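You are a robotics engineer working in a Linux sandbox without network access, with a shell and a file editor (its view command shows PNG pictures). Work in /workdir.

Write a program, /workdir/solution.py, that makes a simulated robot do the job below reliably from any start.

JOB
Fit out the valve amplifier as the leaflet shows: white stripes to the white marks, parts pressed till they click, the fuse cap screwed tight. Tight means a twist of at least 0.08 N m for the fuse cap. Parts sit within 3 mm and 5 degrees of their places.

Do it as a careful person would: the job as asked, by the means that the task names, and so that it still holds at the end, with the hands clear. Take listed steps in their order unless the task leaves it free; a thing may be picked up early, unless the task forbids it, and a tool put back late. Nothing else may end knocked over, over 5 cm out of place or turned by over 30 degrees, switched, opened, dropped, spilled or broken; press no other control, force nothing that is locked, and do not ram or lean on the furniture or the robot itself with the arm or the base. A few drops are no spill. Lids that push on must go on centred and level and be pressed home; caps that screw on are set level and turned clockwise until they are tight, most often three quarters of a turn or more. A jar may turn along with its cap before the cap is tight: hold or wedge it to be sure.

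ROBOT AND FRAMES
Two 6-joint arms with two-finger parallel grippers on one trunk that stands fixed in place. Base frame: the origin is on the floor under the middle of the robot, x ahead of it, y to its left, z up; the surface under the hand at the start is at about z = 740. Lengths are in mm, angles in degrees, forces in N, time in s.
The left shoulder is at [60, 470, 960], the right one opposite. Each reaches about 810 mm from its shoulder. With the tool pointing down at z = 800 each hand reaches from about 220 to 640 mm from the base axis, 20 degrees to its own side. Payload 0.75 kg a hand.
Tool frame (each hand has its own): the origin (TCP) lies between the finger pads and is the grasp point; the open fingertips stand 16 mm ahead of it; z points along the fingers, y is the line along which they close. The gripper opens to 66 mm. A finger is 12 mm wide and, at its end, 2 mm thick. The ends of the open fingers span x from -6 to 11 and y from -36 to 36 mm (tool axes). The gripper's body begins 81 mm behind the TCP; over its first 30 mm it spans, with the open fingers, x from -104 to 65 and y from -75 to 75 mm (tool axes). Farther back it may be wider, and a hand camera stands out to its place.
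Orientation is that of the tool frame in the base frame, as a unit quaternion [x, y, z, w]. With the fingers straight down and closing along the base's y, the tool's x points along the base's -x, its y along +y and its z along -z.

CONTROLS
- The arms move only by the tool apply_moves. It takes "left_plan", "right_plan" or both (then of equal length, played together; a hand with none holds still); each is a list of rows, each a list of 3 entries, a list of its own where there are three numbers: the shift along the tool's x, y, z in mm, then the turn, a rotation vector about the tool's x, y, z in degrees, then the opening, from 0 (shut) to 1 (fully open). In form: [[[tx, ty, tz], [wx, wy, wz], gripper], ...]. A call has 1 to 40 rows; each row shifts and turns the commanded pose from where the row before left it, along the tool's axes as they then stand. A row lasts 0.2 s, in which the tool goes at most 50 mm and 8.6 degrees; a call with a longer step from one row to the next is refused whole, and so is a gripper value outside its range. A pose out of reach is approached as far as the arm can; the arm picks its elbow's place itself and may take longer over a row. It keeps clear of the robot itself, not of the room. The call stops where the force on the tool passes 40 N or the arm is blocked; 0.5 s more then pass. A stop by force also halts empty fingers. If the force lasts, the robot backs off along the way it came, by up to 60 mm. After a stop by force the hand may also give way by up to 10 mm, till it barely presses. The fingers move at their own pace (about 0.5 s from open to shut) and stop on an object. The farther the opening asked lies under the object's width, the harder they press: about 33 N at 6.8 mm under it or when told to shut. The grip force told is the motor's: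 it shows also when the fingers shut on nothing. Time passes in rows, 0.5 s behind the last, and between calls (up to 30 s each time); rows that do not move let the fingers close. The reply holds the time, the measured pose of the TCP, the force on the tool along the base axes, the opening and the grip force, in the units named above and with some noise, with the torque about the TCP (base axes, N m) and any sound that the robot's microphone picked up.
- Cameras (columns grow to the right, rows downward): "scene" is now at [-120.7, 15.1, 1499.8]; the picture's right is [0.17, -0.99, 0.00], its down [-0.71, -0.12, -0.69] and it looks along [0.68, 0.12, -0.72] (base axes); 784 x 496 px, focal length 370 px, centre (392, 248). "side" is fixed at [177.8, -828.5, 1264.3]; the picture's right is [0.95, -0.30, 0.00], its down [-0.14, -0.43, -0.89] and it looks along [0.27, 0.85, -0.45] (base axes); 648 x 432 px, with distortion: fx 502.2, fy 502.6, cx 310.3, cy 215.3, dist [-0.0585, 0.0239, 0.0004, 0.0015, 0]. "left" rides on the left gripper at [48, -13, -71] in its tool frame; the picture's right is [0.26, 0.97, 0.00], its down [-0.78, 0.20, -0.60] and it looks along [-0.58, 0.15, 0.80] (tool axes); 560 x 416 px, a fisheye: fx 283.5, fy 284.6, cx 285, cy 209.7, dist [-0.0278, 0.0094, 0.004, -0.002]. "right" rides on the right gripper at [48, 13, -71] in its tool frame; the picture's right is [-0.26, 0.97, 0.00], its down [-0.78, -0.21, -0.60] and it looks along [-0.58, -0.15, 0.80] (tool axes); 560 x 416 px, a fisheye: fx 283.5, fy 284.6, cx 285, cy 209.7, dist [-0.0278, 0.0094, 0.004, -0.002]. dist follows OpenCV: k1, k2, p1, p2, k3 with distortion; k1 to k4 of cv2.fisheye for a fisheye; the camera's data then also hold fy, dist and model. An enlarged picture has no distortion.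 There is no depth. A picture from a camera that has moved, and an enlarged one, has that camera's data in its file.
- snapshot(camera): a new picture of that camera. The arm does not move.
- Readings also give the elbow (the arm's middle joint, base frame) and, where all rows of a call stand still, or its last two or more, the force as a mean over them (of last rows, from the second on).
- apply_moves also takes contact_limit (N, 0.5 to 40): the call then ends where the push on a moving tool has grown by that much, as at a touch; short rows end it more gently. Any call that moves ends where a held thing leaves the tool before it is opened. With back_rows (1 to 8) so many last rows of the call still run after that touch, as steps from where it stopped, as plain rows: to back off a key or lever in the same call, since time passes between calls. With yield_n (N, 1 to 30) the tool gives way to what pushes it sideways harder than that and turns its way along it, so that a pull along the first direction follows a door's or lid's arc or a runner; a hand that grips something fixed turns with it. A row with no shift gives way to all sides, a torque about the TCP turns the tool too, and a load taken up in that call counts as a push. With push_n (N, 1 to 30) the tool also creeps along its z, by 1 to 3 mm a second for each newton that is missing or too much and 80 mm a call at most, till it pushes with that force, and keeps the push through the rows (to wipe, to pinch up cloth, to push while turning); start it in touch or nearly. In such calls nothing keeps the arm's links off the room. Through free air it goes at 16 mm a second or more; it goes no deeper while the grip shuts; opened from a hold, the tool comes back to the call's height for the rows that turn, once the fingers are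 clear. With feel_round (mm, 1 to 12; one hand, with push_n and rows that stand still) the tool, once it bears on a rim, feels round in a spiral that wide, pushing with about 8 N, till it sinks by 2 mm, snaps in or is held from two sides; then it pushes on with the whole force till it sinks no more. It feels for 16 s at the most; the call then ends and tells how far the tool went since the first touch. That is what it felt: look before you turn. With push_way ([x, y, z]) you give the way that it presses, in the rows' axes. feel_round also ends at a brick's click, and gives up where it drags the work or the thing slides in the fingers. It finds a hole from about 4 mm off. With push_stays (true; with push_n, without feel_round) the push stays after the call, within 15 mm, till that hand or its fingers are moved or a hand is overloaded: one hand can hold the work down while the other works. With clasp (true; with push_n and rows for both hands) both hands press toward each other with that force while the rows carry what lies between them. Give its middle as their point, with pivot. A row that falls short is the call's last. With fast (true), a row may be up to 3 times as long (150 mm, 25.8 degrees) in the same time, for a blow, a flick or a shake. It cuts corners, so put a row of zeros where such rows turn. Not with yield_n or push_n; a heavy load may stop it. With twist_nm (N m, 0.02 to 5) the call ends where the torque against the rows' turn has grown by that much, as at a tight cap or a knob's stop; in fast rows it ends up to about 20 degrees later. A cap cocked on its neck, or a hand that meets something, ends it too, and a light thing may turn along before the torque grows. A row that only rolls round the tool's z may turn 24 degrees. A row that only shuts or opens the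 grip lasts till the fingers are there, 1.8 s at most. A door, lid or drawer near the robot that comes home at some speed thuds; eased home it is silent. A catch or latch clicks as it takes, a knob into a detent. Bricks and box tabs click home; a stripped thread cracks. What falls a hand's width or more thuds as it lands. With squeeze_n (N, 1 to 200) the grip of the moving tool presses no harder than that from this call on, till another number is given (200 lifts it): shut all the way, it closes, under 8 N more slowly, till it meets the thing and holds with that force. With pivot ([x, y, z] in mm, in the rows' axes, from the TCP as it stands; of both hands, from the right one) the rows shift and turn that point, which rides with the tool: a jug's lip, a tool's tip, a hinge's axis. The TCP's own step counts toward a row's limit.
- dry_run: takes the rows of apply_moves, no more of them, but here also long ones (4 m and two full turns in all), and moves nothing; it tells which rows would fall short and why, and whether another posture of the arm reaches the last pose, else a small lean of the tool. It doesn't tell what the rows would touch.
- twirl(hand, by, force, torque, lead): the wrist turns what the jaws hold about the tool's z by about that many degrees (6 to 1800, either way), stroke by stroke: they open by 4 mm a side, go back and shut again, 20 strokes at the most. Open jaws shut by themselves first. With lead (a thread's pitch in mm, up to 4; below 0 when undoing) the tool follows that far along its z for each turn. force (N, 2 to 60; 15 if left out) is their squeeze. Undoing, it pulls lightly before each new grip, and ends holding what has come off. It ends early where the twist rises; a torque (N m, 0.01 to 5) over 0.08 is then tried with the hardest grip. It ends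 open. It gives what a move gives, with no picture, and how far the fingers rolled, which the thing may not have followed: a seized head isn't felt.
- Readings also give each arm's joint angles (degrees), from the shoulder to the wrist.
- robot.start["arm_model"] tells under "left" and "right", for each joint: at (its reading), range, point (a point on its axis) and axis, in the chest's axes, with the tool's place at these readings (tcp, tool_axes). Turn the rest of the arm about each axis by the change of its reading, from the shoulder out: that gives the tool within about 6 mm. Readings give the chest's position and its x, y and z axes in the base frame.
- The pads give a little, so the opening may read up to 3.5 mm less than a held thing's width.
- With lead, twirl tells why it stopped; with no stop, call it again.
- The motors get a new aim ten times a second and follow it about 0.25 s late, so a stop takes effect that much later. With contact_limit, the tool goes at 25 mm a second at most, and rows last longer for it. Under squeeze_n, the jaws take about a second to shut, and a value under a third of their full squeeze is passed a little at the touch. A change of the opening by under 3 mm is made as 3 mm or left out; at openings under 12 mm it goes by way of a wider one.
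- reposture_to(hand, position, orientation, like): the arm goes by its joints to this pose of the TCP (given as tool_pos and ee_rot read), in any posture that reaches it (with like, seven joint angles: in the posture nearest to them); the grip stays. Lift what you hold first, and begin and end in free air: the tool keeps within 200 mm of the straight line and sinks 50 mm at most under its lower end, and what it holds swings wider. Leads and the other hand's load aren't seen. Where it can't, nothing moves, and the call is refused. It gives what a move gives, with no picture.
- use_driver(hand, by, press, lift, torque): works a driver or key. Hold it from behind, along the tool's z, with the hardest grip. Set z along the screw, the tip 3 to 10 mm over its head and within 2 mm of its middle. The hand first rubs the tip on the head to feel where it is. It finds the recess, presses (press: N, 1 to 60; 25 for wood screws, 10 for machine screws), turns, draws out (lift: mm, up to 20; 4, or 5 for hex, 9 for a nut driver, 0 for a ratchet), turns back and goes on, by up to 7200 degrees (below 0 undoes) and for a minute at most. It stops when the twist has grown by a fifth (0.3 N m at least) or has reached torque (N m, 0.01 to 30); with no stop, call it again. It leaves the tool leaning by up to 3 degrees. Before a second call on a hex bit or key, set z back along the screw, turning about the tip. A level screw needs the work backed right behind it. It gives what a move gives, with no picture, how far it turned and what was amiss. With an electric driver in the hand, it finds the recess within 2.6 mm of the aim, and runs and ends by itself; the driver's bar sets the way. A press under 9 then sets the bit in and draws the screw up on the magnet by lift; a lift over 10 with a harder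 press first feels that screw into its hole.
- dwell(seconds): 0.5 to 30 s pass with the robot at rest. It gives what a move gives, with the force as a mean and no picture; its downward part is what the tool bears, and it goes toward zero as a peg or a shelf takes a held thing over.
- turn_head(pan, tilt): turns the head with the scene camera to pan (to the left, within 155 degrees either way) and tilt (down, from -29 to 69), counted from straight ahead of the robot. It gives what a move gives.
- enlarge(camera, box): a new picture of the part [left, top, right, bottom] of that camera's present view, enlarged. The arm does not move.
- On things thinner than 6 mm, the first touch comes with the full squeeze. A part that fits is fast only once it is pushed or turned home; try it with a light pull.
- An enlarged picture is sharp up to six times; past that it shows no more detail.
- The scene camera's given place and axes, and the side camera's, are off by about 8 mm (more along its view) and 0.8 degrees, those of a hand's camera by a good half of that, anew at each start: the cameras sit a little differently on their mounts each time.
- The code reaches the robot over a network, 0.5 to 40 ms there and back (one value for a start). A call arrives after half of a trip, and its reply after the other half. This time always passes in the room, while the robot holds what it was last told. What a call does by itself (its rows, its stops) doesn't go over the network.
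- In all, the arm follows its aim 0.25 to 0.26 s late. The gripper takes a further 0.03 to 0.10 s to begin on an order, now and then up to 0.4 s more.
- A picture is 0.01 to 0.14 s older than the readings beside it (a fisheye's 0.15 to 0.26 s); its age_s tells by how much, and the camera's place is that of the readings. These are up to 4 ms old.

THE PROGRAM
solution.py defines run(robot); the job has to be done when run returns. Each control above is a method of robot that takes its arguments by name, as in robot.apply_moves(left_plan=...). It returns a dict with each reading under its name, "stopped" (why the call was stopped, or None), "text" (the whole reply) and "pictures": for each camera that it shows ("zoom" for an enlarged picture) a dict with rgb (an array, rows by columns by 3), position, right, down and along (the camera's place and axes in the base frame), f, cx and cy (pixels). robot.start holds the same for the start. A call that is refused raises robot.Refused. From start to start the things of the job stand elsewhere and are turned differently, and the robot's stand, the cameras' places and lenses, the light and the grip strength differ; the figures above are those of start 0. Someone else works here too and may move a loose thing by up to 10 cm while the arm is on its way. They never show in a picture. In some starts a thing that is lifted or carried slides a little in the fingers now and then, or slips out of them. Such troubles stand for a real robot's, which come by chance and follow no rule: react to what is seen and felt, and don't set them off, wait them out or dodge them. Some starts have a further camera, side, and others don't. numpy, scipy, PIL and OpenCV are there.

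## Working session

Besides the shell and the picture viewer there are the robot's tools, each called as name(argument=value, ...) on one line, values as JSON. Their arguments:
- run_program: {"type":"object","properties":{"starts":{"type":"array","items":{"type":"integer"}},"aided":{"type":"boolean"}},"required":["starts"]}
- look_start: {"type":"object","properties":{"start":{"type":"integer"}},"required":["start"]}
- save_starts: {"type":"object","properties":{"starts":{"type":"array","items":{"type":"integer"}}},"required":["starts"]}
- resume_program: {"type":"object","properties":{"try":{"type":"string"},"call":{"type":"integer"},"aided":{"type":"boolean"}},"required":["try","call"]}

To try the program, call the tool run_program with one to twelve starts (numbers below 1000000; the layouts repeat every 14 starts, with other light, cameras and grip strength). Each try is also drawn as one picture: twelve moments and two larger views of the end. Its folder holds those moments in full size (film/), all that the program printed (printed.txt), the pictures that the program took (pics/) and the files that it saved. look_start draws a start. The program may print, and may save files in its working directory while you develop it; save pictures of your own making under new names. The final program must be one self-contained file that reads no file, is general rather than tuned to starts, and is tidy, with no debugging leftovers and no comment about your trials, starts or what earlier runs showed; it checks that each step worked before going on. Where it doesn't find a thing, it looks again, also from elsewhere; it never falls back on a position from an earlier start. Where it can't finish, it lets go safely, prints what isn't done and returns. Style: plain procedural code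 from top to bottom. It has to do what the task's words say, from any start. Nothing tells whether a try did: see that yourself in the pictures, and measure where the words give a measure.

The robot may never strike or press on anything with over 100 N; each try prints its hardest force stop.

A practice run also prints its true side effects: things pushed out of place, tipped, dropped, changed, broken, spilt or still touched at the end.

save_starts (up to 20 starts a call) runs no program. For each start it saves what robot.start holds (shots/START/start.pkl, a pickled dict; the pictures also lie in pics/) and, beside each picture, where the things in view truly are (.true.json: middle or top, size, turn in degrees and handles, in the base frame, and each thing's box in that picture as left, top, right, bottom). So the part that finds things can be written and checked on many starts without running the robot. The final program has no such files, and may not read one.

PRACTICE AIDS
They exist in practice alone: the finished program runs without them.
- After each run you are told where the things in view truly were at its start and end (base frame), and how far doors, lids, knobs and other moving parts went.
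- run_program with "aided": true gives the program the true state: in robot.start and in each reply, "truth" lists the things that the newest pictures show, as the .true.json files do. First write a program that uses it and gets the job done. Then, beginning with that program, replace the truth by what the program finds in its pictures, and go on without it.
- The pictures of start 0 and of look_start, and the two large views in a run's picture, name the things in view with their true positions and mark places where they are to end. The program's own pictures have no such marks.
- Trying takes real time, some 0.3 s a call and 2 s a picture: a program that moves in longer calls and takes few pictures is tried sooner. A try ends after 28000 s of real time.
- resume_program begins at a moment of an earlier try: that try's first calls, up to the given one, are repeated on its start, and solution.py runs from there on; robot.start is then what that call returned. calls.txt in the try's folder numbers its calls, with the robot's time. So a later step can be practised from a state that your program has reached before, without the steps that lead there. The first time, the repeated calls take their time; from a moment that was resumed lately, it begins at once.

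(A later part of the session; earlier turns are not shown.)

```bash
cd /workdir; cat src/70_slide.py src/75_pick.py
```

```text
# ---------------------------------------------------------------------------------------------
# Drawing the chassis up to where the hands can work on it from above
# ---------------------------------------------------------------------------------------------
HANDLES = ([((x, y), max(height - 4.5, 11.5), 2 * radius, range(0, 360, 15)) for x, y, radius, height, _ in SOCKETS]
           + [(TRANSFORMER, 26, 50, (90, 270)), (FUSE_HOLDER, 14, 18, range(0, 360, 15))])   # place, height, width, turns


def chassis_goal():
    """Square to the table's front edge, between the trays, with the fuse holder right under a hand."""
    yaw = heading(world.chassis[:3, 0])
    yaw += np.clip(90 * round(yaw / 90) - yaw, -15, 15)
    corners = carry(rz(yaw), FOOTPRINT)
    left, right = (carry(T, TRAY_SOLIDS[0].points)[:, 1] for T in world.trays)
    low, high = right.max() + 16 - corners[:, 1].min(), left.min() - 16 - corners[:, 1].max()
    places = [shift(242 - corners[:, 0].min(), y, DECK) @ rz(yaw)
              for y in np.linspace(min(low, (low + high) / 2), max(high, (low + high) / 2), 30)]
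    reach = lambda T: min(norm(carry(T, (*FUSE_HOLDER, 0))[:2] - SHOULDER[hand][:2]) for hand in HANDS)
    return min(places, key=lambda T: abs(T[1, 3] - 25) + 5 * max(reach(T) - 583, 0))


def handle_options(hand, goal):
    """For each of the chassis' stout features, a hand's best grasps for sliding it to the goal."""
    pull, options = unit(goal[:3, 3] - world.chassis[:3, 3]), []
    for place, height, width, turns in HANDLES:
        rows, holds = grasps([height], range(-56, 57, 8), turns)
        holds = shift(*place) @ holds
        poses = world.chassis @ holds
        cost = (pose_costs(hand, poses, width + 12, [backed(40), lambda T: between(world.chassis, goal, 0.5) @ holds])
                + strain(posture(hand, goal @ holds)) + (rows[:, 1] / 45) ** 2 + 2 * (1 - (poses[:, :3, 1] @ pull) ** 2))
        options += [Record(hold=holds[i], cost=cost[i], width=width, point=carry(poses[i], PAD))
                    for i in np.argsort(cost)[:12:2] if cost[i] < 20]
    return options


def choose_handles(goal):
    """Two grasps, well apart, that share the pull about evenly."""
    pull, pairs = unit(goal[:3, 3] - world.chassis[:3, 3]), []
    for a, b in itertools.product(*(handle_options(hand, goal) for hand in HANDS)):
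        span = b.point - a.point
        if norm(span) > 110:
            couple = np.cross((a.point + b.point) / 2 - world.chassis[:3, 3], pull)[2] / norm(span)
            pairs.append((a.cost + b.cost + 8 * abs(couple) + 400 / norm(span), a, b))
    for _, *pair in sorted(pairs, key=lambda entry: entry[0])[:150]:
        left, right = (posture(hand, world.chassis @ handle.hold) for hand, handle in zip(HANDS, pair))
        if gap(arm_points("left", left, OPENING), arm_solids("right", right, OPENING)) > 30:
            return dict(zip(HANDS, pair))
    return None


def drag(goal):
    """With both hands on the chassis, pull it along by as much force as it turns out to take."""
    start = world.chassis
    holds = {hand: shift(z=-3) @ inv(start) @ tool(hand) for hand in HANDS}
    widths = {hand: arms[hand].width for hand in HANDS}
    first = here = np.array([carry(tool(hand), PAD) for hand in HANDS])
    pulls = np.array([4 * unit(goal[:3, 3] - start[:3, 3])] * 2)
    for _ in range(35):
        left = way_to_go(world.chassis, goal)
        if left < 8 or any(abs(arms[hand].width - widths[hand]) > 4 for hand in HANDS):
            break
        want, plans = between(world.chassis, goal, min(1, 22 / left)), {}
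        for hand, pull in zip(HANDS, pulls):
            path = line(hand, world.chassis @ holds[hand], want @ holds[hand], 8)
            plans[hand] = rows_along(hand, path, [jacobian(hand, q, PAD)[:, :3] @ pull for q in path])
        play(plans, 0)
        wanted = carry(want @ inv(world.chassis), here)
        here = np.array([carry(tool(hand), PAD) for hand in HANDS])
        pulls += 0.11 * (wanted - here) * [1, 1, 0]
        pulls *= np.minimum(1, 20 / norm(pulls, axis=1))[:, None]
        turn = rz(heading(here[1] - here[0]) - heading(first[1] - first[0]))
        world.chassis = shift(*here.mean(0)[:2]) @ turn @ shift(*-first.mean(0)[:2]) @ start
    play({hand: rows_along(hand, line(hand, tool(hand), world.chassis @ holds[hand], 8)) for hand in HANDS})


def slide_chassis(goal):
    for _ in range(5):
        if way_to_go(world.chassis, goal) < 22:
            return
        map_room()
        stops = (between(world.chassis, goal, share) for share in (1, 0.6, 0.3))
        stop, handles = next(((T, h) for T in stops for h in [choose_handles(T)] if h), (None, None))
        if not handles:
            raise Trouble("there is no hold on the chassis")
        for hand, handle in handles.items():
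            arms[hand].opening = handle.width + 12
            travel(hand, posture(hand, world.chassis @ handle.hold @ shift(z=-40)))
            straight(hand, world.chassis @ handle.hold, 8)
            settle_at(hand, world.chassis @ handle.hold, PAD, 1.5)
        for hand in HANDS:
            grip(hand, 0)
        if all(arms[hand].width > handle.width - 6 for hand, handle in handles.items()):
            drag(stop)
        for hand, handle in handles.items():
            grip(hand, handle.width + 14)
        map_room()
        for hand in HANDS:
            withdraw(hand)
        park(*HANDS)
        check_chassis()


# ---------------------------------------------------------------------------------------------
# Picking parts up, looking them over, passing them on and setting them down
# ---------------------------------------------------------------------------------------------
TURNS = np.arange(0, 360, 0.5)
CLEAR = 0.18


def part_view(camera, kind, T, border):
    return look(camera, ball(middle_of(kind, T), np.hypot(kind.radius, kind.height / 2) + border))


def flipped(kind, T):
    return T @ shift(z=kind.height) @ ry(180)


def stripe_signs(view, kind, T):
    """For each turn of a part at T about its axis, how clearly the view shows its stripe there, or NaN where it
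    doesn't show that side. The stripe is an even, pale bar; a gleam on a valve's base fades towards its edges."""
    out, side = (np.column_stack([sin(TURNS + a), -cos(TURNS + a), 0 * TURNS]) for a in (0, 90))
    if kind.pins:
        (radius, _), (_, neck), *_ = kind.profile
        middles = np.array([(radius + 0.3) * out + z * Z for z in np.linspace(0.2, 0.8, 9) * neck])
        width, facing = 3.1, (unit((carry(inv(T), view.camera[:3, 3]) - middles[4]) * [1, 1, 0]) * out).sum(1) > 0.5
    else:
        middles = np.array([r * out + (kind.height + 0.2) * Z for r in np.linspace(0.35, 0.8, 9) * kind.radius])
        width, facing = 2.2, True
    points = carry(T, middles + np.linspace(-width, width, 7)[:, None, None, None] * side)
    light = np.log(sample(view.rgb, project(view, points)).min(-1) + 15)
    fading = np.ptp(light[2:5], axis=0) + np.maximum(light[[1, 5]] - light[[0, 6]], 0).mean(0)
    steps = light[2:5].min(0) - light[[1, 5]].mean(0) - fading * bool(kind.pins)
    covered = hidden(points[::3].reshape(-1, 3), view.camera[:3, 3], view.covers, 0.5).reshape(3, 9, -1).any(0)
    clarity = np.sort(np.where(covered | ~inside(view, project(view, points[3])), -9, steps), 0)[-3 if kind.pins else 4]
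    return np.where(facing & (clarity > -9), np.maximum(clarity, 0), np.nan)


def stripe_turn(signs):
    """The turn at which some views show the stripe, and in how many of them; if in none, where they saw least."""
    seen, signs = np.isfinite(signs), np.nan_to_num(signs)
    near = maximum_filter1d(signs, 21, mode="wrap")
    if near.max() < CLEAR:
        return TURNS[gaussian_filter1d(seen.any(0) + 0.01 * seen.sum(0), 20, mode="wrap").argmin()], 0
    best = np.argmax((near * (near >= CLEAR)).sum(0) + 0.01 * signs.sum(0))
    weights = np.maximum(signs - 0.5 * near, 0).sum(0)[(np.arange(-20, 21) + best) % len(TURNS)]
    return TURNS[best] + np.linspace(-10, 10, 41) @ weights / weights.sum(), (near[:, best] >= CLEAR).sum()


def fuse_in_stand(view, T):
    """The fuse as it fits the view in its stand near T, which shows better than the fuse does."""
    _, _, outer, inner, height = FUSE_STAND[0]
    edges = stand_edges(0, 0, outer, inner, height, 1.5)
    T = fit([view], lambda eye: edges, T, freedom(T, (6, 6, 1.5), (0, 0, 0)), 5).pose
    view.covers += placed(T, [drum(inner, 0, height - 2)])
    return matched(view, FUSE, "standing", T, 0, 0.4, 0.3)


def look_closely(hand, part):
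    """Measure a loose part's pose with the hand's camera, also if it is not quite where it was."""
    kind, middle = part.kind, middle_of(part.kind, part.pose)[:2]
    view = part_view(hand, kind, part.pose, 30)
    view.covers += chassis_solids() + [solids_of(other)[0] for other in world.loose if other is not part]
    if kind is FUSE and norm(middle - world.stands[1][0, :2]) < 5:
        found = [fuse_in_stand(view, shift(*middle, MAT))]
    else:
        guesses = [part.pose] + [flipped(kind, part.pose)] * (part.stance == "lying")
        found = [matched(view, kind, part.stance, T, 5, 6, 3) for T in guesses]
        others = candidates(plan_view([view], middle - 120, middle + 120), kind, 4)
        found += [matched(view, kind, other.stance, other.pose, 3, 3, 3) for other in others[:2] if other.score > 0.2]
    best = max(found, key=lambda guess: guess.edges * guess.score)
    turn, striped = stripe_turn([stripe_signs(view, kind, best.pose)]) if kind in KNOBS else (0, True)
    if best.edges < 0.25 or best.score < 0.1 or not striped:
        world.loose.remove(part)
        world.refuted.append(part)
        raise Trouble(f"the {kind.name} is not where it was")
    part.stance, part.pose = best.stance, best.pose @ rz(turn)


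def load_seen(hand, views):
    """The load's pose in the hand as some views show it, or None."""
    load, T = arms[hand].load, tool(hand)
    found = fit(views, load.kind.outline, T @ load.pose, freedom(T @ shift(*PAD), (3, 0.5, 3), (0.8, 5, 0.8)), 4)
    return inv(T) @ found.pose if found.score > 0.25 else None


def measure_load(hand, views):
    pose = load_seen(hand, views)
    if pose is None:
        raise Trouble(f"the {arms[hand].load.kind.name} is not to be seen in the hand")
    arms[hand].load.pose = pose


def close_on(hand, kind, T, width):
    """Shut the fingers on the part at T, which brings it into line with them; it is then the hand's load."""
    if not width - 6 < grip(hand, 0) < width + 2.5:
        return False
    pose = inv(tool(hand)) @ T
    middle = pose[:3, 3] + pose[:3, 2] * ((PAD - pose[:3, 3]) @ pose[:3, 2])
    if kind is COVER:
        square = np.cross(pose[:3, 0], Y * np.sign(pose[1, 0]))
    else:
        square = np.cross(pose[:3, 2], pose[:3, 2] * [1, 0, 1])
    pose = shift(*middle * [1, 0, 1]) @ turned(np.degrees(square)) @ shift(*-middle) @ pose
    arms[hand].load = Record(kind=kind, pose=pose, width=arms[hand].width, tries=0)
    return True


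def approach(hand, T):
    """A posture from which the hand's camera sees the place of a grasp at T."""
    for back, up in ((65, 0), (45, 25), (25, 40), (40, 0), (25, 0)):
        q = posture(hand, shift(z=up) @ T @ shift(z=-back), 2)
        if np.abs(q - posture(hand, T, 0)).max() < 60:
            return q
    raise Trouble("a place is out of reach")


def pick_up(parts, choose):
    """Pick up the part that is easiest to get; choose(hand, part) tells the ways of doing so."""
    option = best_pick(parts, choose)
    if not option:
        raise Trouble(f"there is no grasp on the {parts[0].kind.name}")
    hand, part = option.hand, option.part
    park(OTHER[hand])
    for _ in range(3):
        arms[hand].opening = OPENING
        travel(hand, approach(hand, part.pose @ option.hold), 2)
        look_closely(hand, part)
        option = best_pick([part], lambda taker, _: choose(hand, part) if taker == hand else [])
        if not option:
            raise Trouble(f"there is no grasp on the {part.kind.name}")
        goal = part.pose @ option.hold
        if np.abs(posture(hand, goal) - joints(hand)).max() < 45 and norm(turn_of(inv(tool(hand)) @ goal)) < 25:
            break
    else:
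        travel(hand, approach(hand, goal))
    arms[hand].opening = option.opening
    straight(hand, goal @ shift(z=-24))
    straight(hand, goal, 5)
    settle_at(hand, goal, PAD, 1, 3)
    world.loose.remove(part)
    map_room()
    if not close_on(hand, part.kind, part.pose, option.width):
        grip(hand, option.opening)
        straight(hand, goal @ shift(z=-24))
        raise Trouble(f"the grasp on the {part.kind.name} missed")
    straight(hand, shift(z=30) @ goal, 6)
    check_hold(hand)
    return option


def check_hold(hand):
    if arms[hand].width < arms[hand].load.width - 6 or arms[hand].width < 1:
        name, arms[hand].load = arms[hand].load.kind.name, None
        raise Trouble(f"the {name} slipped out of the hand")


def show(hand, point, facing):
    """Hold a point of the load up with a direction of it (both in the tool's frame) towards the scene camera;
    tell the view and the load's pose in it, if the arm can do that."""
    eye, arm = state.head[:3, 3], arms[hand]
    places = [(x, -SIDE[hand] * y, z) for x in (260, 360) for y in (90, 220) for z in (1000, 1100)]
    poses = np.array([along(place, eye - place, Z) @ rz(spin) for place in np.array(places) for spin in range(0, 360, 15)])
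    poses = poses @ inv(along(point, facing, np.roll(facing, 1) + 0.1))
    q = posture(hand, poses)
    cost = strain(q) + np.nan_to_num(np.abs(q - joints(hand)).max(1)) / 40 + norm(poses[:, :3, 3] - eye, axis=1) / 150
    other = arm_solids(OTHER[hand], joints(OTHER[hand]), OPENING)
    for i in np.argsort(cost)[:min(40, np.isfinite(cost).sum())]:
        points = arm_points(hand, q[i], arm.width, arm.load)
        if (clearance(points[None])[0] >= 20 and gap(points, other) > 40 and points[:-len(FOREARM_POINTS), 0].min() > 80
                and not hidden(ball(carry(poses[i], point), 20), eye, forearm_solids(hand, q[i]) + other).any()):
            travel(hand, q[i], 2)
            T = tool(hand) @ arm.load.pose
            view = part_view("scene", arm.load.kind, T, 12)
            found = fit([view], arm.load.kind.outline, T, freedom(frame(carry(T, Z * 20)), (3, 3, 3), (1.5, 1.5, 1.5)), 4)
            return Record(view=view, pose=found.pose)
    return None


def find_stripe(hand, sides, needed, signs=()):
    """Show the scene camera some sides of the held valve till so many views show its stripe; tell whether any does."""
    load, sides, signs = arms[hand].load, list(sides), [np.full(len(TURNS), np.nan), *signs]
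    while True:
        turn, views = stripe_turn(signs)
        side = min(sides, key=lambda side: abs(wrap(side - turn)), default=turn + 180)
        if views >= needed or abs(wrap(side - turn)) > 70:
            load.pose = load.pose @ rz(turn)
            return views > 0
        sides.remove(side)
        shown = show(hand, carry(load.pose, 10 * Z), load.pose[:3, :3] @ (sin(side), -cos(side), -0.2))
        signs += [stripe_signs(shown.view, load.kind, shown.pose)] if shown else []


def end_is_closed(view, T):
    """Whether the upper end of the screen at T is evenly lit, as the inside of a tube is not."""
    points = carry(T, np.vstack([ring_points(r, SCREEN.height, 24) for r in (3, 6, 9, 12, 14)]))
    light = np.log(sample(view.rgb, project(view, points)).mean(-1) + 10)
    return np.ptp(np.percentile(light, (5, 95))) < 0.3


def look_over(hand):
    """Find out just how a long part lies in the hand that picked it up."""
    load = arms[hand].load
    view = part_view(hand, load.kind, tool(hand) @ load.pose, 12)
    measure_load(hand, [view])
    axis = load.pose[:3, 2]
    ahead = unit(Z - axis * axis[2])
    if load.kind.pins:
        find_stripe(hand, heading(ahead @ load.pose[:3, :3]) + np.arange(0, 181, 45), 1,
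                    [stripe_signs(view, load.kind, tool(hand) @ load.pose)])
    if load.kind is SCREEN:
        shown = show(hand, carry(load.pose, Z * SCREEN.height), unit(axis + 0.7 * ahead))
        if not shown:
            raise Trouble("the screen can't be shown to the camera")
        if not end_is_closed(shown.view, shown.pose):
            load.pose = flipped(SCREEN, load.pose)


def hand_over(giver, plan):
    """Pass the load to the other hand."""
    taker, load = OTHER[giver], arms[giver].load
    travel(giver, posture(giver, plan.pose))
    T = tool(giver) @ load.pose
    arms[taker].opening = plan.opening
    travel(taker, posture(taker, T @ shift(z=55) @ plan.hold, 0), 2)
    check_hold(giver)
    T = tool(giver) @ load.pose
    found = fit([part_view(taker, load.kind, T, 15)], load.kind.outline, T,
                freedom(T @ shift(z=load.kind.height / 2), (3, 3, 2), (1.5, 1.5, 0)), 4)
    T = found.pose if found.score > 0.25 else T
    straight(taker, T @ plan.hold, 6)
    settle_at(taker, T @ plan.hold, PAD, 1, 3)
    if not close_on(taker, load.kind, T, plan.width):
        grip(taker, plan.opening)
        straight(taker, T @ shift(z=55) @ plan.hold)
        raise Trouble(f"the {load.kind.name} was not taken over")
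    arms[giver].load = None
    grip(giver, load.width + 14)
    straight(giver, tool(giver) @ shift(z=-60), 12, 0)
    park(giver)
    return taker


def set_down(hand, job=None, keep_off=()):
    """Set the load down clear of some solids, and if for a job, where it is easy to take for that."""
    load = arms[hand].load
    rest = best_rest(hand, job, keep_off)
    goal = rest @ inv(load.pose)
    travel(hand, posture(hand, shift(z=25) @ goal, 0))
    straight(hand, shift(z=3) @ goal, 6)
    straight(hand, shift(z=-1.5) @ goal, 2)
    arms[hand].load = None
    world.loose.append(Record(kind=load.kind, stance="lying" if load.kind in LONG else "standing", pose=rest, score=1))
    grip(hand, load.width + 13)
    withdraw(hand)
    map_room()
    if load.kind in LONG and rest[2, 2] > 0.1:
        survey()


def roll_aside(part, way):
    """Push a lying part sideways with shut fingertips."""
    hand = min(HANDS, key=lambda hand: best_push(hand, part, way)[1])
    park(OTHER[hand])
    arms[hand].opening = OPENING
    travel(hand, approach(hand, best_push(hand, part, way)[0]), 2)
    look_closely(hand, part)
    start, cost = best_push(hand, part, way)
    if cost < 30:
        grip(hand, 0, 8)
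        travel(hand, posture(hand, shift(z=25) @ start, 0))
        straight(hand, start, 5)
        settle_at(hand, start, TIP, 1, 3)
        straight(hand, shift(*way + 3 * unit(way)) @ start, 1.5)
        withdraw(hand)
        survey()


def make_room(parts, choose):
    """If it is hard to pick up any of the parts, move a neighbour away, or roll one of them clear."""
    option = best_pick(parts, choose)
    cost = option.cost if option else 45
    distance = lambda other: min(norm(other.pose[:3, 3] - part.pose[:3, 3]) for part in parts)
    for other in sorted(world.loose, key=distance) if cost > 12 else ():
        if other.kind not in (FUSE, parts[0].kind) and distance(other) < 220:
            freed = best_pick(parts, choose, other)
            if freed and freed.cost < cost - 5 and best_pick([other], picks_to_move):
                hand = pick_up([other], picks_to_move).hand
                return set_down(hand, keep_off=[drum(170, TABLE, DECK, freed.part.pose[:2, 3])])
    for part, distance in itertools.product(parts, (12, -12, 24, -24)) if cost > 20 else ():
        way = distance * unit(np.cross(Z, part.pose[:3, 2]))
        rolled = Record(**{**vars(part), "pose": shift(*way) @ part.pose})
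        freed = part.stance == "lying" and best_pick([rolled], choose, part)
        if freed and freed.cost < cost - 6 and min(best_push(hand, part, way)[1] for hand in HANDS) < 20:
            return roll_aside(part, way)
```

```bash
cd /workdir; cat src/80_fit.py src/90_run.py
```

```text
# ---------------------------------------------------------------------------------------------
# Fitting parts
# ---------------------------------------------------------------------------------------------
FEELING = np.vstack([np.zeros((3, 3)), ring_points(1, 0, 4)[[0, 2, 1, 3]], ring_points(1.8, 0, 5)])
TRIES = 3
TIGHT = 0.14        # N m


def loose(kind):
    if not any(part.kind is kind for part in world.loose):
        search(kind)
    return [part for part in world.loose if part.kind is kind]


def take_long(job):
    """Pick a long part up across its body and pass it to the hand that is to fit it."""
    for _ in range(3):
        make_room(loose(job.kind), picks_across)
        giver = pick_up(loose(job.kind), picks_across).hand
        look_over(giver)
        plan = plan_handover(giver, job)
        if plan:
            return hand_over(giver, plan)
        set_down(giver)
    raise Trouble(f"the {job.kind.name} can't be passed on")


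def take_short(job):
    """Pick a standing part up with a hand that can fit it, if need be after moving it."""
    seats = {hand: seat_grasps(hand, job) for hand in HANDS}
    for detour in (7, 14, 22, 30):
        def choose(hand, part):
            moves = picks_to_move(hand, part) if job.kind is not FUSE else []
            for option in moves:
                option.cost += seats[hand][1].min(initial=5) + detour
            return picks_to_fit(hand, part, seats[hand]) + moves

        make_room(loose(job.kind), choose)
        option = pick_up(loose(job.kind), choose)
        if option.fits:
            return option.hand
        set_down(option.hand, job)
    raise Trouble(f"no hand can fit the {job.kind.name}")


def seat_view(camera, job):
    """A view of the chassis round a job's seat."""
    around = np.clip(job.pose[:3, 3] * [1, 1, 0] + ring_points(110, 0, 8), (-150, -100, 0), (150, 100, 0))
    return chassis_view(camera, world.chassis, np.vstack([around, ball(carry(job.pose, Z * (job.rims[0] + 30)), 25)]))


def chassis_fit(view, job):
    loads = [solid for hand, arm in arms.items() if arm.load for solid in placed(tool(hand), solids_of(arm.load))]
    return fit([Record(**{**vars(view), "covers": view.covers + loads})], chassis_outline, world.chassis,
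               freedom(world.chassis @ job.pose, (4, 4, 3), (1, 1, 1)), 4)


def chassis_seen(hand, job):
    """The chassis' pose as a hand's camera shows it round a job's seat."""
    found = chassis_fit(seat_view(hand, job), job)
    if found.score < 0.4:
        raise Trouble("the chassis is not where it was")
    return found.pose


def views_of_load(hand, job):
    """The chassis' pose, and views of the load over it from the hand and from the head that agree on that pose."""
    check_hold(hand)
    chassis, load = chassis_seen(hand, job), arms[hand].load
    views = [part_view(hand, load.kind, tool(hand) @ load.pose, 10), seat_view("scene", job)]
    found = chassis_fit(views[1], job)
    views[1].camera = chassis @ inv(found.pose) @ views[1].camera
    for view in views:
        view.covers += placed(chassis, CHASSIS_SOLIDS + [solids_of(other)[0] for other in world.fitted])
    return chassis, views[:1 + (found.score > 0.4)]


def line_up(hand, job):
    """Bring the load over its seat, and tell the seat's pose on the chassis, turned as suits the arm."""
    load = arms[hand].load
    if job.kind.pins and not find_stripe(hand, np.arange(-157.5, 180, 45), 2):
        raise Trouble(f"the stripe of the {job.kind.name} is not to be seen")
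    spins = np.array([rz(spin) for spin in SPINS.get(job.kind, [0])])
    cost = seat_costs(hand, job, spins @ inv(load.pose))
    if not np.isfinite(cost.min()):
        load.tries = TRIES
        raise Trouble(f"the seat of the {job.kind.name} is out of reach")
    place = job.pose @ spins[cost.argmin()]
    park(OTHER[hand])
    travel(hand, posture(hand, world.chassis @ place @ shift(z=job.rims[0] + 16) @ inv(load.pose), 0), 2)
    return place


def height_over(hand, seat):
    return (inv(seat) @ tool(hand) @ arms[hand].load.pose)[2, 3]


def bear_down(hand, seat, height, force=0):
    """Move the load down its seat's axis to a height, pressing with a force on top of that."""
    load = arms[hand].load
    path = line(hand, seat @ shift(z=height_over(hand, seat)) @ inv(load.pose), seat @ shift(z=height) @ inv(load.pose), 2)
    pushes = [jacobian(hand, q, load.pose[:3, 3])[:, :3] @ (-force * seat[:3, 2]) for q in path]
    play({hand: rows_along(hand, path, pushes)})
    return height_over(hand, seat)


def sinks_past(hand, seat, rim):
    """Lower the load gently along the seat's axis; tell whether it goes past the height of a rim."""
    load = arms[hand].load
    above = seat @ shift(z=rim + 3.5) @ inv(load.pose)
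    straight(hand, above, 5)
    settle_at(hand, above, load.pose[:3, 3], 0.5, 4)
    return any(bear_down(hand, seat, rim - 3.5, force) < rim - 2 for force in (0, 2, 4))


def pass_rim(hand, job, place, rim):
    """Get the load past a rim, measuring it anew after each miss; tell the seat's pose."""
    load = arms[hand].load
    for offset in FEELING:
        chassis, views = views_of_load(hand, job)
        measure_load(hand, views)
        if job.kind in KNOBS:
            load.pose = load.pose @ rz(stripe_turn([stripe_signs(views[0], job.kind, tool(hand) @ load.pose)])[0])
        seat = chassis @ place @ shift(*offset)
        if sinks_past(hand, seat, rim):
            chassis, views = views_of_load(hand, job)
            pose = load_seen(hand, views)
            if pose is not None:
                miss = inv(chassis @ place) @ tool(hand) @ pose
                if norm(miss[:2, 3]) < 4 and miss[2, 3] < rim and angle(miss[:3, 2], Z) < 12:
                    return seat
        straight(hand, seat @ shift(z=rim + 12) @ inv(load.pose), 4, 2)
    raise Trouble(f"the {load.kind.name} does not go into its seat")


def press_home(hand, job, seat, forces):
    """Press the load into its seat, harder and harder, till it clicks or, if it has no click, is down."""
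    height = bear_down(hand, seat, job.stop - 2)
    for force in forces:
        if "snap" in state.heard or height < job.stop + (-6 if job.clicks else 1):
            break
        height = bear_down(hand, seat, max(height - 5, job.stop - 4), force)
    bear_down(hand, seat, height - 0.1)


def press_on_top(job):
    """Press a part that stands in its seat home with shut fingertips."""
    rows, holds = grasps([job.kind.height], range(-36, 37, 6), range(0, 360, 15), [TIP[2]])
    poses = world.chassis @ job.pose @ shift(z=8) @ holds
    best = {hand: best_pose(hand, poses, (rows[:, 1] / 12) ** 2, 0, [lifted(35), lifted(-10)]) for hand in HANDS}
    hand = min(HANDS, key=lambda hand: best[hand][1])
    if best[hand][1] > 40:
        raise Trouble(f"the top of the {job.kind.name} is out of reach")
    park(OTHER[hand])
    grip(hand, 0)
    travel(hand, posture(hand, shift(z=35) @ poses[best[hand][0]], 0), 2)
    seat, hold = chassis_seen(hand, job) @ job.pose, holds[best[hand][0]]
    straight(hand, seat @ shift(z=job.stop + 10) @ hold, 6)
    settle_at(hand, seat @ shift(z=job.stop + 10) @ hold, TIP)
    arms[hand].load = Record(pose=inv(hold))
    try:
        press_home(hand, job, seat, (8, 14, 20, 25, 29) if job.clicks else (5,))
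    finally:
        arms[hand].load = None
    withdraw(hand)
    return hand


def seat_error(camera, job):
    """How far above its seat the camera shows a fitted part; infinite if it doesn't show it there."""
    T = world.chassis @ job.pose @ shift(z=job.stop)
    view = part_view(camera, job.kind, T, 45)
    view.covers += placed(world.chassis, CHASSIS_SOLIDS + [solid for other in world.fitted if other is not job
                                                           for solid in solids_of(other)])
    found = fit([view], job.kind.outline, T, freedom(T, (1.5, 1.5, 4), (1, 1, 0)), 4)
    return (inv(T) @ found.pose)[2, 3] if found.score > 0.3 else np.inf


def seat_part(hand, job):
    """Put the load into its seat, press it in and let go."""
    load = arms[hand].load
    load.tries += 1
    place = line_up(hand, job)
    state.heard = ""
    for rim in job.rims:
        seat = pass_rim(hand, job, place, rim)
    world.fitted.append(job)
    try:
        press_home(hand, job, seat, (5, 10, 15, 20, 25) if job.clicks else (4,))
    finally:
        arms[hand].load = None
        map_room()
    grip(hand, load.width + 10)
    withdraw(hand)


def fit_part(job):
    """Fit a part and make sure that it is home: by its click, or if it has none, by the look of it."""
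    hand = next((hand for hand in HANDS if arms[hand].load), None)
    if job not in world.fitted:
        hand = hand or (take_long(job) if job.kind in LONG else take_short(job))
        seat_part(hand, job)
    for _ in range(3):
        if job.clicks and "snap" in state.heard:
            return
        error = seat_error(hand, job) if hand else np.inf
        if error > 10:
            park(*HANDS)
            error = seat_error("scene", job)
        if error < 3.5 and not job.clicks:
            return
        if error > 10:
            world.fitted.remove(job)
            raise Trouble(f"the {job.kind.name} is not in its seat")
        hand = press_on_top(job)
    raise Trouble(f"the {job.kind.name} does not go home")


def tighten(job):
    """Screw the cap down, stroke by stroke, till two strokes running end at a twist that makes it tight."""
    holds = np.array([job.pose @ shift(z=19) @ rz(-turn) @ DOWN @ shift(*-PAD) for turn in np.arange(0, 360, 7.5)])
    hand = min(HANDS, key=lambda hand: np.median(strain(posture(hand, world.chassis @ holds))))

    def stroke(chassis):
        path = posture(hand, chassis @ holds, 0)
        path = np.roll(path, -np.nan_to_num(np.abs(path[:, 5] + 146 * SIDE[hand]), nan=360).argmin(), 0)[:40]
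        if np.isnan(path).any():
            raise Trouble("the fuse cap is out of reach")
        return path

    park(OTHER[hand])
    arms[hand].opening = 40
    travel(hand, stroke(shift(z=40) @ world.chassis)[0], 2)
    path, stops = stroke(chassis_seen(hand, job)), 0
    start = forward(hand, path[0])
    straight(hand, start, 6)
    for _ in range(8):
        follow({hand: paced(hand, [joints(hand), path[0]], spin=8.2)})
        settle_at(hand, start, PAD, 1, 3)
        if grip(hand, 0, 28) < 2 * CAP.radius - 6:
            raise Trouble("the fuse cap is not on its holder")
        stops = stops + 1 if play({hand: rows_along(hand, path[1:])}, twist_nm=TIGHT) else 0
        grip(hand, 38)
        if stops == 2:
            return withdraw(hand)
    raise Trouble("the fuse cap does not get tight")


# ---------------------------------------------------------------------------------------------
# The job, in the leaflet's order: the part, its place, the height of its foot when it is home
# and the heights above that at which it has to pass a rim.
# ---------------------------------------------------------------------------------------------
STEPS = ([(COVER, TRANSFORMER, 0, (51, 40)), (FUSE, FUSE_HOLDER, 0, (20,)), (CAP, FUSE_HOLDER, 12, (20,))]
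         + [(CAPACITOR, place, 0, (12,)) for place in CLAMPS]
         + [(SMALL, socket[:2], 12.7, (10,)) for socket in SOCKETS[:2]] + [(BROWN, SOCKETS[4][:2], 17, (14,))]
         + [(SCREEN, socket[:2], 0, (69, 13)) for socket in SOCKETS[:2]]
         + [(LARGE, socket[:2], 17, (14,)) for socket in SOCKETS[2:4]]
         + [(kind, SHAFTS[i], 3, (13,)) for kind, i in ((BLACK_KNOB, 1), (GREY_KNOB, 0), (GREY_KNOB, 2))])
JOBS = [Record(kind=kind, pose=shift(*place, z), rims=rims, stop=6 * (kind is CAP), clicks=kind not in (COVER, FUSE, CAP))
        for kind, place, z, rims in STEPS]


def get_bearings():
    for attempt in range(3):
        try:
            calibrate()
            return survey()
        except Exception as trouble:
            print(f"Trouble: {trouble}.")
            follow({hand: paced(hand, [joints(hand), HOME[hand]]) for hand in HANDS})
    raise Trouble("the chassis and its trays are not to be seen")


def clear_the_way(goal):
    """Move the parts that the chassis would push along."""
    stand, way = (hull(np.vstack([carry(T, FOOTPRINT + z * Z) for T in poses for z in (50, -50)]))
                  for poses in ([world.chassis], [world.chassis, goal]))
    for part in list(world.loose):
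        points = carry(part.pose, part.kind.points)
        if gap(points, [way]) < min(8, gap(points, [stand]) - 4) and best_pick([part], picks_to_move):
            set_down(pick_up([part], picks_to_move).hand, keep_off=[way])


def draw_up(tolerance):
    """Bring the chassis to where the hands can work on it, if it is farther off than that."""
    goal = chassis_goal()
    if way_to_go(world.chassis, goal) > tolerance:
        clear_hands()
        clear_the_way(goal)
        slide_chassis(goal)
        survey()


def clear_hands(keep=False):
    """Take the hands off whatever they are at and park them; they may keep a part that is ready to be fitted."""
    for hand, arm in arms.items():
        if not arm.load or arm.width < max(arm.load.width - 6, 1):
            arm.load = None
            grip(hand, arm.width + 12)
    for hand, arm in sorted(arms.items(), key=lambda item: item[1].load is not None):
        for _ in range(3):
            if clearance(arm_points(hand, joints(hand), arm.width, arm.load)[None])[0] < 12:
                withdraw(hand, 35)
        if arm.load and not (keep and 0 < arm.load.tries < TRIES):
            set_down(hand)
        park(hand)


def persist(step, *arguments):
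    """Do a step; after a trouble, clear the hands, look everything over and try again."""
    for attempt in range(8):
        try:
            if attempt:
                clear_hands(keep=True)
                moved = check_chassis()
                survey()
                if moved > 30 and step is not draw_up:
                    draw_up(60)
            return step(*arguments)
        except Exception as trouble:
            print(f"Trouble: {trouble}.")
    raise Trouble("a step failed again and again")


def run(robot):
    undone = [f"the {job.kind.name} is not fitted" for job in JOBS]
    undone.insert(3, "the fuse cap is not screwed tight")
    try:
        begin(robot)
        get_bearings()
        persist(draw_up, 30)
        for job in JOBS:
            for step in [fit_part] + [tighten] * (job.kind is CAP):
                persist(step, job)
                undone.pop(0)
    except Exception as trouble:
        print(f"Giving up: {trouble}.")
    for _ in range(3):
        try:
            clear_hands()
            break
        except Exception as trouble:
            print(f"Trouble: {trouble}.")
    print("Not done: " + "; ".join(undone) + "." if undone else "The amplifier is fitted out.")
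```

```bash
cd /workdir; cat dev/wrap.py dev/tr.py dev/off.py dev/sub.py dev/go.sh dev/build.sh dev/lg.sh dev/sum.py dev/sv.py; ls runs | tail -40
```

```text
# ======================= development wrappers =======================
import pickle, time, os, sys, io, contextlib, traceback, builtins
np.set_printoptions(precision=1, suppress=True, linewidth=220)
cv2.setNumThreads(1)
KINDS={k.name:k for k in SEARCH_ORDER}
def d6(T): return np.r_[T[:3,3],turn_of(T)]
DEV=Record(calls=0,views=0,out=None,ims=[],truth=None)
def log(*a):
    DEV.out.write('%6.1f #%d '%(state.reading['time'] if hasattr(state,'reading') else 0,DEV.calls)+' '.join(('%.2f'%x if isinstance(x,float) else str(x)) for x in a)+'\n'); DEV.out.flush()
def print(*a):
    e=sys.exc_info()[1]
    if e is not None and not isinstance(e,Trouble): log('EXCEPTION',traceback.format_exc()); builtins.print('EXCEPTION')
    log('PRINT',*a); builtins.print(*a)
class Proxy:
    def __init__(s,r): s.r=r; s.start=r.start; s.Refused=r.Refused
    def __getattr__(s,n):
        f=getattr(s.r,n)
        def g(**k):
            DEV.calls+=1
            r=f(**k)
            odd=[l for l in r['text'].splitlines() if not any(l.startswith(p) for p in ('stops so far','time','left joints','right joints','left_','right_','chest','head pan','truth'))] if n not in('enlarge','snapshot') else []
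            if odd or r.get('stopped'): log('  TEXT',n,r.get('stopped'),' | '.join(odd)[:400])
            if 'truth' in r: DEV.truth=r['truth']
            return r
        return g
class Pk(pickle.Pickler):
    def persistent_id(s,o):
        if isinstance(o,Record) and hasattr(o,'profile'): return o.name
    def reducer_override(s,o):
        if isinstance(o,Record): return (dict,(),None,None,iter(list(vars(o).items())+[('__rec__',1)]))
        return NotImplemented
class Up(pickle.Unpickler):
    def persistent_load(s,n): return KINDS[n]
def revive(o,memo):
    if id(o) in memo: return memo[id(o)]
    if isinstance(o,dict):
        if '__rec__' in o:
            r=memo[id(o)]=Record(); vars(r).update({k:revive(v,memo) for k,v in o.items() if k!='__rec__'}); return r
        return {k:revive(v,memo) for k,v in o.items()}
    if isinstance(o,(list,tuple)): return type(o)(revive(v,memo) for v in o)
    return o
def dump(o,name):
    with open(name,'wb') as f: Pk(f).dump(o)
def undump(name): return revive(Up(open(name,'rb')).load(),{})
def snapshot_state():
    return dict(state={k:v for k,v in vars(state).items() if k not in('robot','reading','lenses')},lenses={c:{k:(v if k!='rgb' else v.shape) for k,v in l.items()} for c,l in state.lenses.items()},
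                world={k:v for k,v in vars(world).items() if k!='heights'},arms=arms,calls=DEV.calls,views=DEV.views)
def checkpoint(tag):
    dump(snapshot_state(),'ck%04d.pkl'%DEV.calls); log('CHECKPOINT',tag)
def restore(name):
    D=undump(name); vars(state).update(D['state']); vars(world).update(D['world']); arms.update(D['arms'])
    state.lenses={c:{**l,'rgb':np.zeros(l['rgb'],np.uint8)} for c,l in D['lenses'].items()}
    DEV.calls,DEV.views=D['calls'],D['views']
    world.fitted=[next(j for j in JOBS if j.kind is f.kind and np.allclose(j.pose,f.pose)) for f in world.fitted]
    if hasattr(world,'backdrop'): map_room()
def overlay(view,items):
    im=np.ascontiguousarray(np.clip(view.raw,0,255).astype(np.uint8)).copy()
    for outline,T,col in items:
        for p in trace(view,outline,T,np.zeros((1,6))).pixels: cv2.circle(im,(int(p[0]*16),int(p[1]*16)),13,col,-1,cv2.LINE_AA,4)
    return im
def keep_image(name,im): cv2.imwrite(name,im[...,::-1],[cv2.IMWRITE_JPEG_QUALITY,92])
_look,_fit=look,fit
def look(camera,points):
    v=_look(camera,points); DEV.views+=1; v.id=DEV.views; v.items=[]; v.cam=camera
    os.makedirs('v',exist_ok=True)
    dump(dict(png=cv2.imencode('.png',np.clip(np.asarray(v.raw)+.5,0,255).astype(np.uint8))[1],camera=v.camera,f=v.f,centre=v.centre,covers=v.covers,cam=camera,tools={h:tool(h) for h in HANDS},loads={h:arms[h].load for h in HANDS},
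              chassis=getattr(world,'chassis',None),fitted=world.fitted,loose=world.loose,by=sys._getframe(1).f_code.co_name,call=DEV.calls),'v/%03d.pkl'%v.id)
    return v
def fit(views,outline,T,twists,*a,**k):
    r=_fit(views,outline,T,twists,*a,**k); v=views[0]
    if hasattr(v,'id'):
        who=sys._getframe(1).f_code.co_name
        if who!='matched': log('  fit v%d %s %s score %.2f sup %d'%(v.id,v.cam,who,r.score,r.support),'moved',d6(inv(T)@r.pose))
        for v in views:
            im=overlay(v,[(outline,r.pose,(255,255,0))]); cv2.putText(im,'%d %s %.2f'%(v.id,who,r.score),(4,16),0,.55,(255,255,0),1,cv2.LINE_AA); keep_image('v/%03d.jpg'%v.id,im)
            dump(dict(T=T,pose=r.pose,covers=v.covers,camera=v.camera),'v/%03d_%s.pkl'%(v.id,who))
    return r
_find_parts=find_parts
def find_parts(plan,wanted):
    t=time.process_time(); parts=_find_parts(plan,wanted); plan.free=None
    keep_image('survey%04d.jpg'%DEV.calls,np.rot90(overlay(plan,[(p.kind.outline,p.pose,(255,255,0)) for p in parts]+[(lambda e,st=st:tray_edges(st),T,(255,0,0)) for T,st in zip(world.trays,(STANDS,FUSE_STAND))])))
    log('survey %.0fs'%(time.process_time()-t),len(parts),'of',len(wanted),' '.join('%s/%s%d(%d,%d)'%(p.kind.name[:7],p.stance[0],p.score*100,*p.pose[:2,3]) for p in parts)); return parts
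def traced(name,show=lambda r,*a,**k:''):
    f=globals()[name]
    def g(*a,**k):
        t=time.process_time(); r=f(*a,**k); log(name,[x if isinstance(x,(str,int)) else round(x,1) for x in a if isinstance(x,(str,int,float))],show(r,*a,**k),'cpu %.1f'%(time.process_time()-t)); return r
    globals()[name]=g
def force(h): return np.array(state.reading[h+'_wrist_force'])
def _init(s,*a): Exception.__init__(s,*a); log('TROUBLE',*a,'in',[f.name for f in traceback.extract_stack()[-7:-1] if f.name!='g'])
Trouble.__init__=_init
def session(body):
    def run(robot):
        DEV.out=open('out.txt','w')
        try: body(Proxy(robot))
        except Exception: log('CRASH',traceback.format_exc()); builtins.print('CRASH',traceback.format_exc()[-300:])
        log('END cpu',time.process_time())
    return run
def resume(robot,name):
    state.robot=robot; restore(name); note(robot.start)
def true_offset(kind,seat_local,tag=''):
    if 'truth' not in state.robot.start: return
    tr=state.robot.snapshot(camera='scene').get('truth')
    if not tr: return
    tr=tr if isinstance(tr,list) else tr['things']
    ch=[t for t in tr if 'chassis' in t['name']][0]; C=shift(*ch['centre'][:2],DECK)@rz(ch['yaw'])
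    own=[t for t in tr if t['name'].endswith(kind.name)]
    if not own: return log('TRUE none')
    t=min(own,key=lambda t:norm((carry(inv(C@seat_local),t['centre']))[:2]))
    log('TRUE',tag,kind.name,'foot',carry(inv(C@seat_local),t['centre'])-Z*(kind.height-kind.pins)/2,'yaw',wrap(t['yaw']-ch['yaw']),'tilt',t['tilt'])
traced('check_chassis',lambda r:(round(r,1),d6(world.chassis)))
traced('choose_handles',lambda r,g:r and [(h,carry(o.hold,PAD).round(),int(acos(-o.hold[2,2])),round(float(o.cost),1)) for h,o in r.items()])
def hs(H): return 'z%.0f t%.0f turn%.0f'%(carry(H,PAD)[2],atan2(H[2,0],-H[2,2]),heading(H[:3,1]))
traced('pick_up',lambda o,*a:(o.part.kind.name,o.hand,hs(o.hold),'cost %.1f'%o.cost,o.fits,o.part.pose[:3,3],'q',joints(o.hand)))
traced('close_on',lambda r,h,k,T,w:(r,arms[h].width))
traced('plan_handover',lambda o,*a:o and (hs(o.hold),'cost %.1f'%o.cost,o.pose[:3,3]))
traced('stripe_turn',lambda r,s,*a:(round(float(wrap(r[0])),1),int(r[1]),[(round(float(np.nanmax(np.r_[x,0])),2),int(wrap(TURNS[np.nan_to_num(x).argmax()]))) for x in s]))
traced('end_is_closed',lambda r,view,T:(r,np.ptp(np.percentile(np.log(sample(view.rgb,project(view,carry(T,np.vstack([ring_points(r,76,24) for r in (3,6,9,12,14)])))).mean(-1)+10),(5,95)))))
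traced('bear_down',lambda r,h,seat,*a:(d6(inv(seat)@tool(h)@arms[h].load.pose),'F',force(h),'w',arms[h].width))
traced('line_up',lambda r,h,job:(hs(inv(arms[h].load.pose)),'q',joints(h)))
traced('set_down',lambda r,*a,**k:world.loose[-1].pose[:3,3]); traced('drag',lambda r,g:(d6(world.chassis),[arms[h].width for h in HANDS]))
traced('press_home',lambda r,*a:state.heard); traced('press_on_top'); traced('find_stripe',lambda r,*a:r); traced('seat_error',lambda r,*a:r); traced('search'); traced('make_room'); traced('roll_aside',lambda r,p,w:w)
traced('tighten',lambda r,j:state.reading['right_wrist_torque']+state.reading['left_wrist_torque'])
_fit_part,_seat_part,_tighten,_play=fit_part,seat_part,tighten,play
def fit_part(job):
    log('======== JOB',JOBS.index(job),job.kind.name); checkpoint('job %d'%JOBS.index(job)); DEV.job=job
    return _fit_part(job)
def seat_part(hand,job):
    checkpoint('taken'); r=_seat_part(hand,job); true_offset(job.kind,job.pose,'END'); return r
def tighten(job):
    checkpoint('tighten'); r=_tighten(job); true_offset(job.kind,job.pose,'TIGHT'); return r
def play(plans,*a,**k):
    r=_play(plans,*a,**k)
    if 'twist_nm' in k: log('  stroke',r,[(arms[h].width,joints(h)[5].round(),state.reading[h+'_wrist_torque']) for h in plans])
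    return r
_load_seen,_views_of_load,_sinks_past=load_seen,views_of_load,sinks_past
def views_of_load(hand,job):
    c,v=_views_of_load(hand,job); DEV.seat=c@job.pose; return c,v
def load_seen(hand,views):
    p=_load_seen(hand,views)
    if p is not None and sys._getframe(2).f_code.co_name!='look_over':
        m=inv(DEV.seat)@tool(hand)@p; log('  LOAD views',len(views),'foot',m[:3,3],'lean',np.degrees(m[:2,2]),'change',d6(inv(arms[hand].load.pose)@p))
    return p
traced('sinks_past',lambda r,*a:r)
_look_closely,_matched=look_closely,matched
def matched(view,*a):
    r=_matched(view,*a)
    if hasattr(view,'id'): DEV.found.append(r)
    return r
def look_closely(hand,part):
    DEV.found=[]; T0=part.pose
    try: return _look_closely(hand,part)
    finally: log('look_closely v%d'%DEV.views,part.kind.name,part.stance,' '.join('%d/%d'%(100*b.edges,100*b.score) for b in DEV.found),'moved',(middle_of(part.kind,part.pose)-middle_of(part.kind,T0)).round(),int(angle(T0[:3,2],part.pose[:3,2])))
_stripe_signs=stripe_signs
def stripe_signs(view,kind,T):
    dump(dict(T=T,kind=kind,covers=view.covers),'v/%03d_stripe.pkl'%view.id); return _stripe_signs(view,kind,T)
_run=run
@session
def run(robot): _run(robot)
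def go_on(ck,last=99,tight=False):
    @session
    def run(robot):
        resume(robot,'/workdir/runs/'+ck)
        if tight: persist(tighten,JOBS[2])
        for job in JOBS[:last+1]:
            if job in world.fitted: continue
            persist(fit_part,job)
            if job.kind is CAP: persist(tighten,job)
        clear_hands()
    return run
import sys; sys.path.insert(0,'/workdir')
import glob as _g
for _f in sorted(_g.glob('/workdir/src/*.py'))+['/workdir/dev/wrap.py']: exec(compile(open(_f).read(),_f,'exec'))
import glob, json
from PIL import Image
DEV.out=sys.stdout; print=builtins.print; fit=_fit; find_parts=_find_parts
def getview(run,i):
    D=undump('%s/v/%03d.pkl'%(rundir(run),i)); v=view_of(dict(rgb=cv2.imdecode(D['png'],1),f=D['f'],cx=D['centre'][0]+.5,cy=D['centre'][1]+.5),D['camera']); v.covers=D['covers']; v.D=D; return v
def rundir(r): return r if '/' in r else glob.glob('/workdir/runs/%s_start%s'%tuple(r.split(':')))[0]
def sheet(ims,out='/workdir/view/a.png',cols=3,w=None):
    if w: ims=[cv2.resize(i,(w,int(i.shape[0]*w/i.shape[1])),interpolation=cv2.INTER_AREA) for i in ims]
    H=max(i.shape[0] for i in ims);W=max(i.shape[1] for i in ims);cols=min(cols,len(ims))
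    M=np.zeros((H*((len(ims)+cols-1)//cols),W*cols,3),np.uint8)
    for k,i in enumerate(ims): M[(k//cols)*H:(k//cols)*H+i.shape[0],(k%cols)*W:(k%cols)*W+i.shape[1]]=i
    Image.fromarray(M).save(out)
import re
_gains={}
def gains_of(run):
    """white balance for runs that were recorded without one"""
    if run not in _gains:
        f=rundir(run)+'/gains.pkl'
        if os.path.exists(f): _gains[run]=pickle.load(open(f,'rb'))
        elif int(rundir(run).split('/')[-1][:3])>31: _gains[run]=dict(scene=1,left=1,right=1)
        else:
            G={}
            for i in range(3,18):
                v=getview(run,i); p='%s/v/%03d_camera_sighting.pkl'%(rundir(run),i)
                if v.D['by']=='chassis_view': G.setdefault(v.D['cam'],[]).append(table_colour(v,undump(p)['pose'] if os.path.exists(p) else v.camera@inv(camera_sighting(v,chassis_outline,v.D['chassis'],8,2.5,6).camera)))
            _gains[run]={c:100/np.median(g,0) for c,g in G.items()}; pickle.dump(_gains[run],open(f,'wb'))
    return _gains[run]
def bview(run,i):
    D=undump('%s/v/%03d.pkl'%(rundir(run),i)); v=view_of(dict(rgb=np.float32(cv2.imdecode(D['png'],1)*gains_of(run)[D['cam']]),f=D['f'],cx=D['centre'][0]+.5,cy=D['centre'][1]+.5),D['camera']); v.covers=D['covers']; v.D=D; return v
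def views_by(run,by):
    return [int(f[-7:-4]) for f in sorted(glob.glob(rundir(run)+'/v/[0-9][0-9][0-9].pkl')) if undump(f)['by']==by]
state.reading={'time':0}
RUNS=['031:43','031:46','031:47','031:49','031:50','031:53','031:54','024:28','024:30','024:31','024:34','024:37','024:38']
def sub(p,a,b):
    p='/workdir/'+p; s=open(p).read(); assert a in s,(p,a); assert s.count(a)==1,('many',p,a); open(p,'w').write(s.replace(a,b))
def redef(p,name,new):
    import re
    p='/workdir/'+p; s=open(p).read(); m=re.search(r'^def %s\(.*?(?=^\S|\Z)'%name,s,re.S|re.M)
    m=re.compile(r'^def %s\(.*\n(?:(?:[ \t].*)?\n)*'%name,re.M).search(s); assert m,name
    tail='\n\n' if m.end()<len(s) else ''
    open(p,'w').write(s[:m.start()]+((new.strip('\n')+'\n'+tail) if new.strip() else '')+s[m.end():])
#!/bin/bash
# go.sh RUNDIR CALL [extra args]
cd /workdir; printf "run=go_on('%s/ck%04d.pkl'%s)\n" $1 $2 "${3:+,$3}" > /tmp/go.py; sh dev/build.sh dev/tr.py /tmp/go.py
#!/bin/bash
cd /workdir; cat src/*.py dev/wrap.py "$@" > solution.py; python -m py_compile solution.py && wc -l solution.py
#!/bin/bash
# lg.sh run start [grep]  : short log
cd /workdir; cat runs/$1_start$2/out.txt | sed 's/np.float64//g; s/array//g; s/ cpu 0\..//; s/  */ /g; s/\[ /[/g; s/ \]/]/g; s/^ //' | cut -c1-${W:-190}
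# sum.py run : one summary per start
import sys,glob,re
for d in sorted(glob.glob('/workdir/runs/%s_start*'%sys.argv[1]),key=lambda d:int(d.split('start')[1])):
    L=open(d+'/out.txt').read().splitlines(); out=[]; job=''
    misses={}
    for l in L:
        m=re.search(r'#(\d+) =+ JOB (\d+) (.*)',l)
        if m: job=m[2]+m[3][:5]
        if 'sinks_past' in l: misses.setdefault(job,[]).append('+' if 'True' in l else '-')
        if 'TROUBLE' in l or 'EXCEPTION' in l or 'CRASH' in l: out.append('  %s %s'%(job,re.sub(r" in \[.*, '(\w+)', '(\w+)'\]",r' @\1.\2',l[7:].replace('TROUBLE ',''))[:130]))
        if 'press_on_top' in l or 'roll_aside' in l or 'search [' in l: out.append('  %s %s'%(job,l[7:60]))
    print(d.split('/')[-1],L[-1].strip(),'|',' '.join(k+''.join(v) for k,v in misses.items() if '-' in v or len(v)>1+(k[:1]=='0' or 'scree' in k)))
    if out: print('\n'.join(out[:14]))
# usage: sv.py run:start:ids ... [w=400] [c=4] [raw]
import sys,glob,pickle,numpy as np,cv2,os
w,c,raw,ims=400,4,False,[]
class U(pickle.Unpickler):
    def persistent_load(s,n): return n
for a in sys.argv[1:]:
    if a.startswith('w='): w=int(a[2:])
    elif a.startswith('c='): c=int(a[2:])
    elif a=='raw': raw=not raw
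    else:
        r,s,ids=a.split(':'); d=glob.glob('/workdir/runs/%s_start%s'%(r,s))[0]
        for part in ids.split(','):
            lo,*hi=map(int,part.split('-'))
            for i in range(lo,(hi or [lo])[0]+1):
                p='%s/v/%03d'%(d,i)
                if not os.path.exists(p+'.pkl'): continue
                if os.path.exists(p+'.jpg') and not raw: im=cv2.imread(p+'.jpg')
                else: im=cv2.imdecode(U(open(p+'.pkl','rb')).load()['png'],1)[...,::-1].copy(); cv2.putText(im,str(i),(4,16),0,.55,(0,255,255),1)
                h,ww=im.shape[:2]
                if ww>h: im=im[:,(ww-h)//2:(ww+h)//2] if 'wide' not in os.environ else im
                ims.append(im)
ims=[cv2.resize(i,(w,int(i.shape[0]*w/i.shape[1])),interpolation=cv2.INTER_AREA) for i in ims]
H=max(i.shape[0] for i in ims); c=min(c,len(ims)); M=np.zeros((H*((len(ims)+c-1)//c),w*c,3),np.uint8)
for k,i in enumerate(ims): M[k//c*H:k//c*H+i.shape[0],k%c*w:k%c*w+w]=i
cv2.imwrite('/workdir/view/a.png',M)
014_start10
014_start5
014_start6
015_start11
015_start13
015_start6
015_start7
016_start11
016_start13
016_start6
016_start7
017_start13
018_start13
019_start1
020_start13
020_start2
020_start8
020_start9
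021_start13
022_start13
023_start13
024_start28
024_start30
024_start31
024_start34
024_start37
024_start38
025_start30
026_start30
027_start30
028_start30
029_start30
030_start34
031_start43
031_start46
031_start47
031_start49
031_start50
031_start53
031_start54
```

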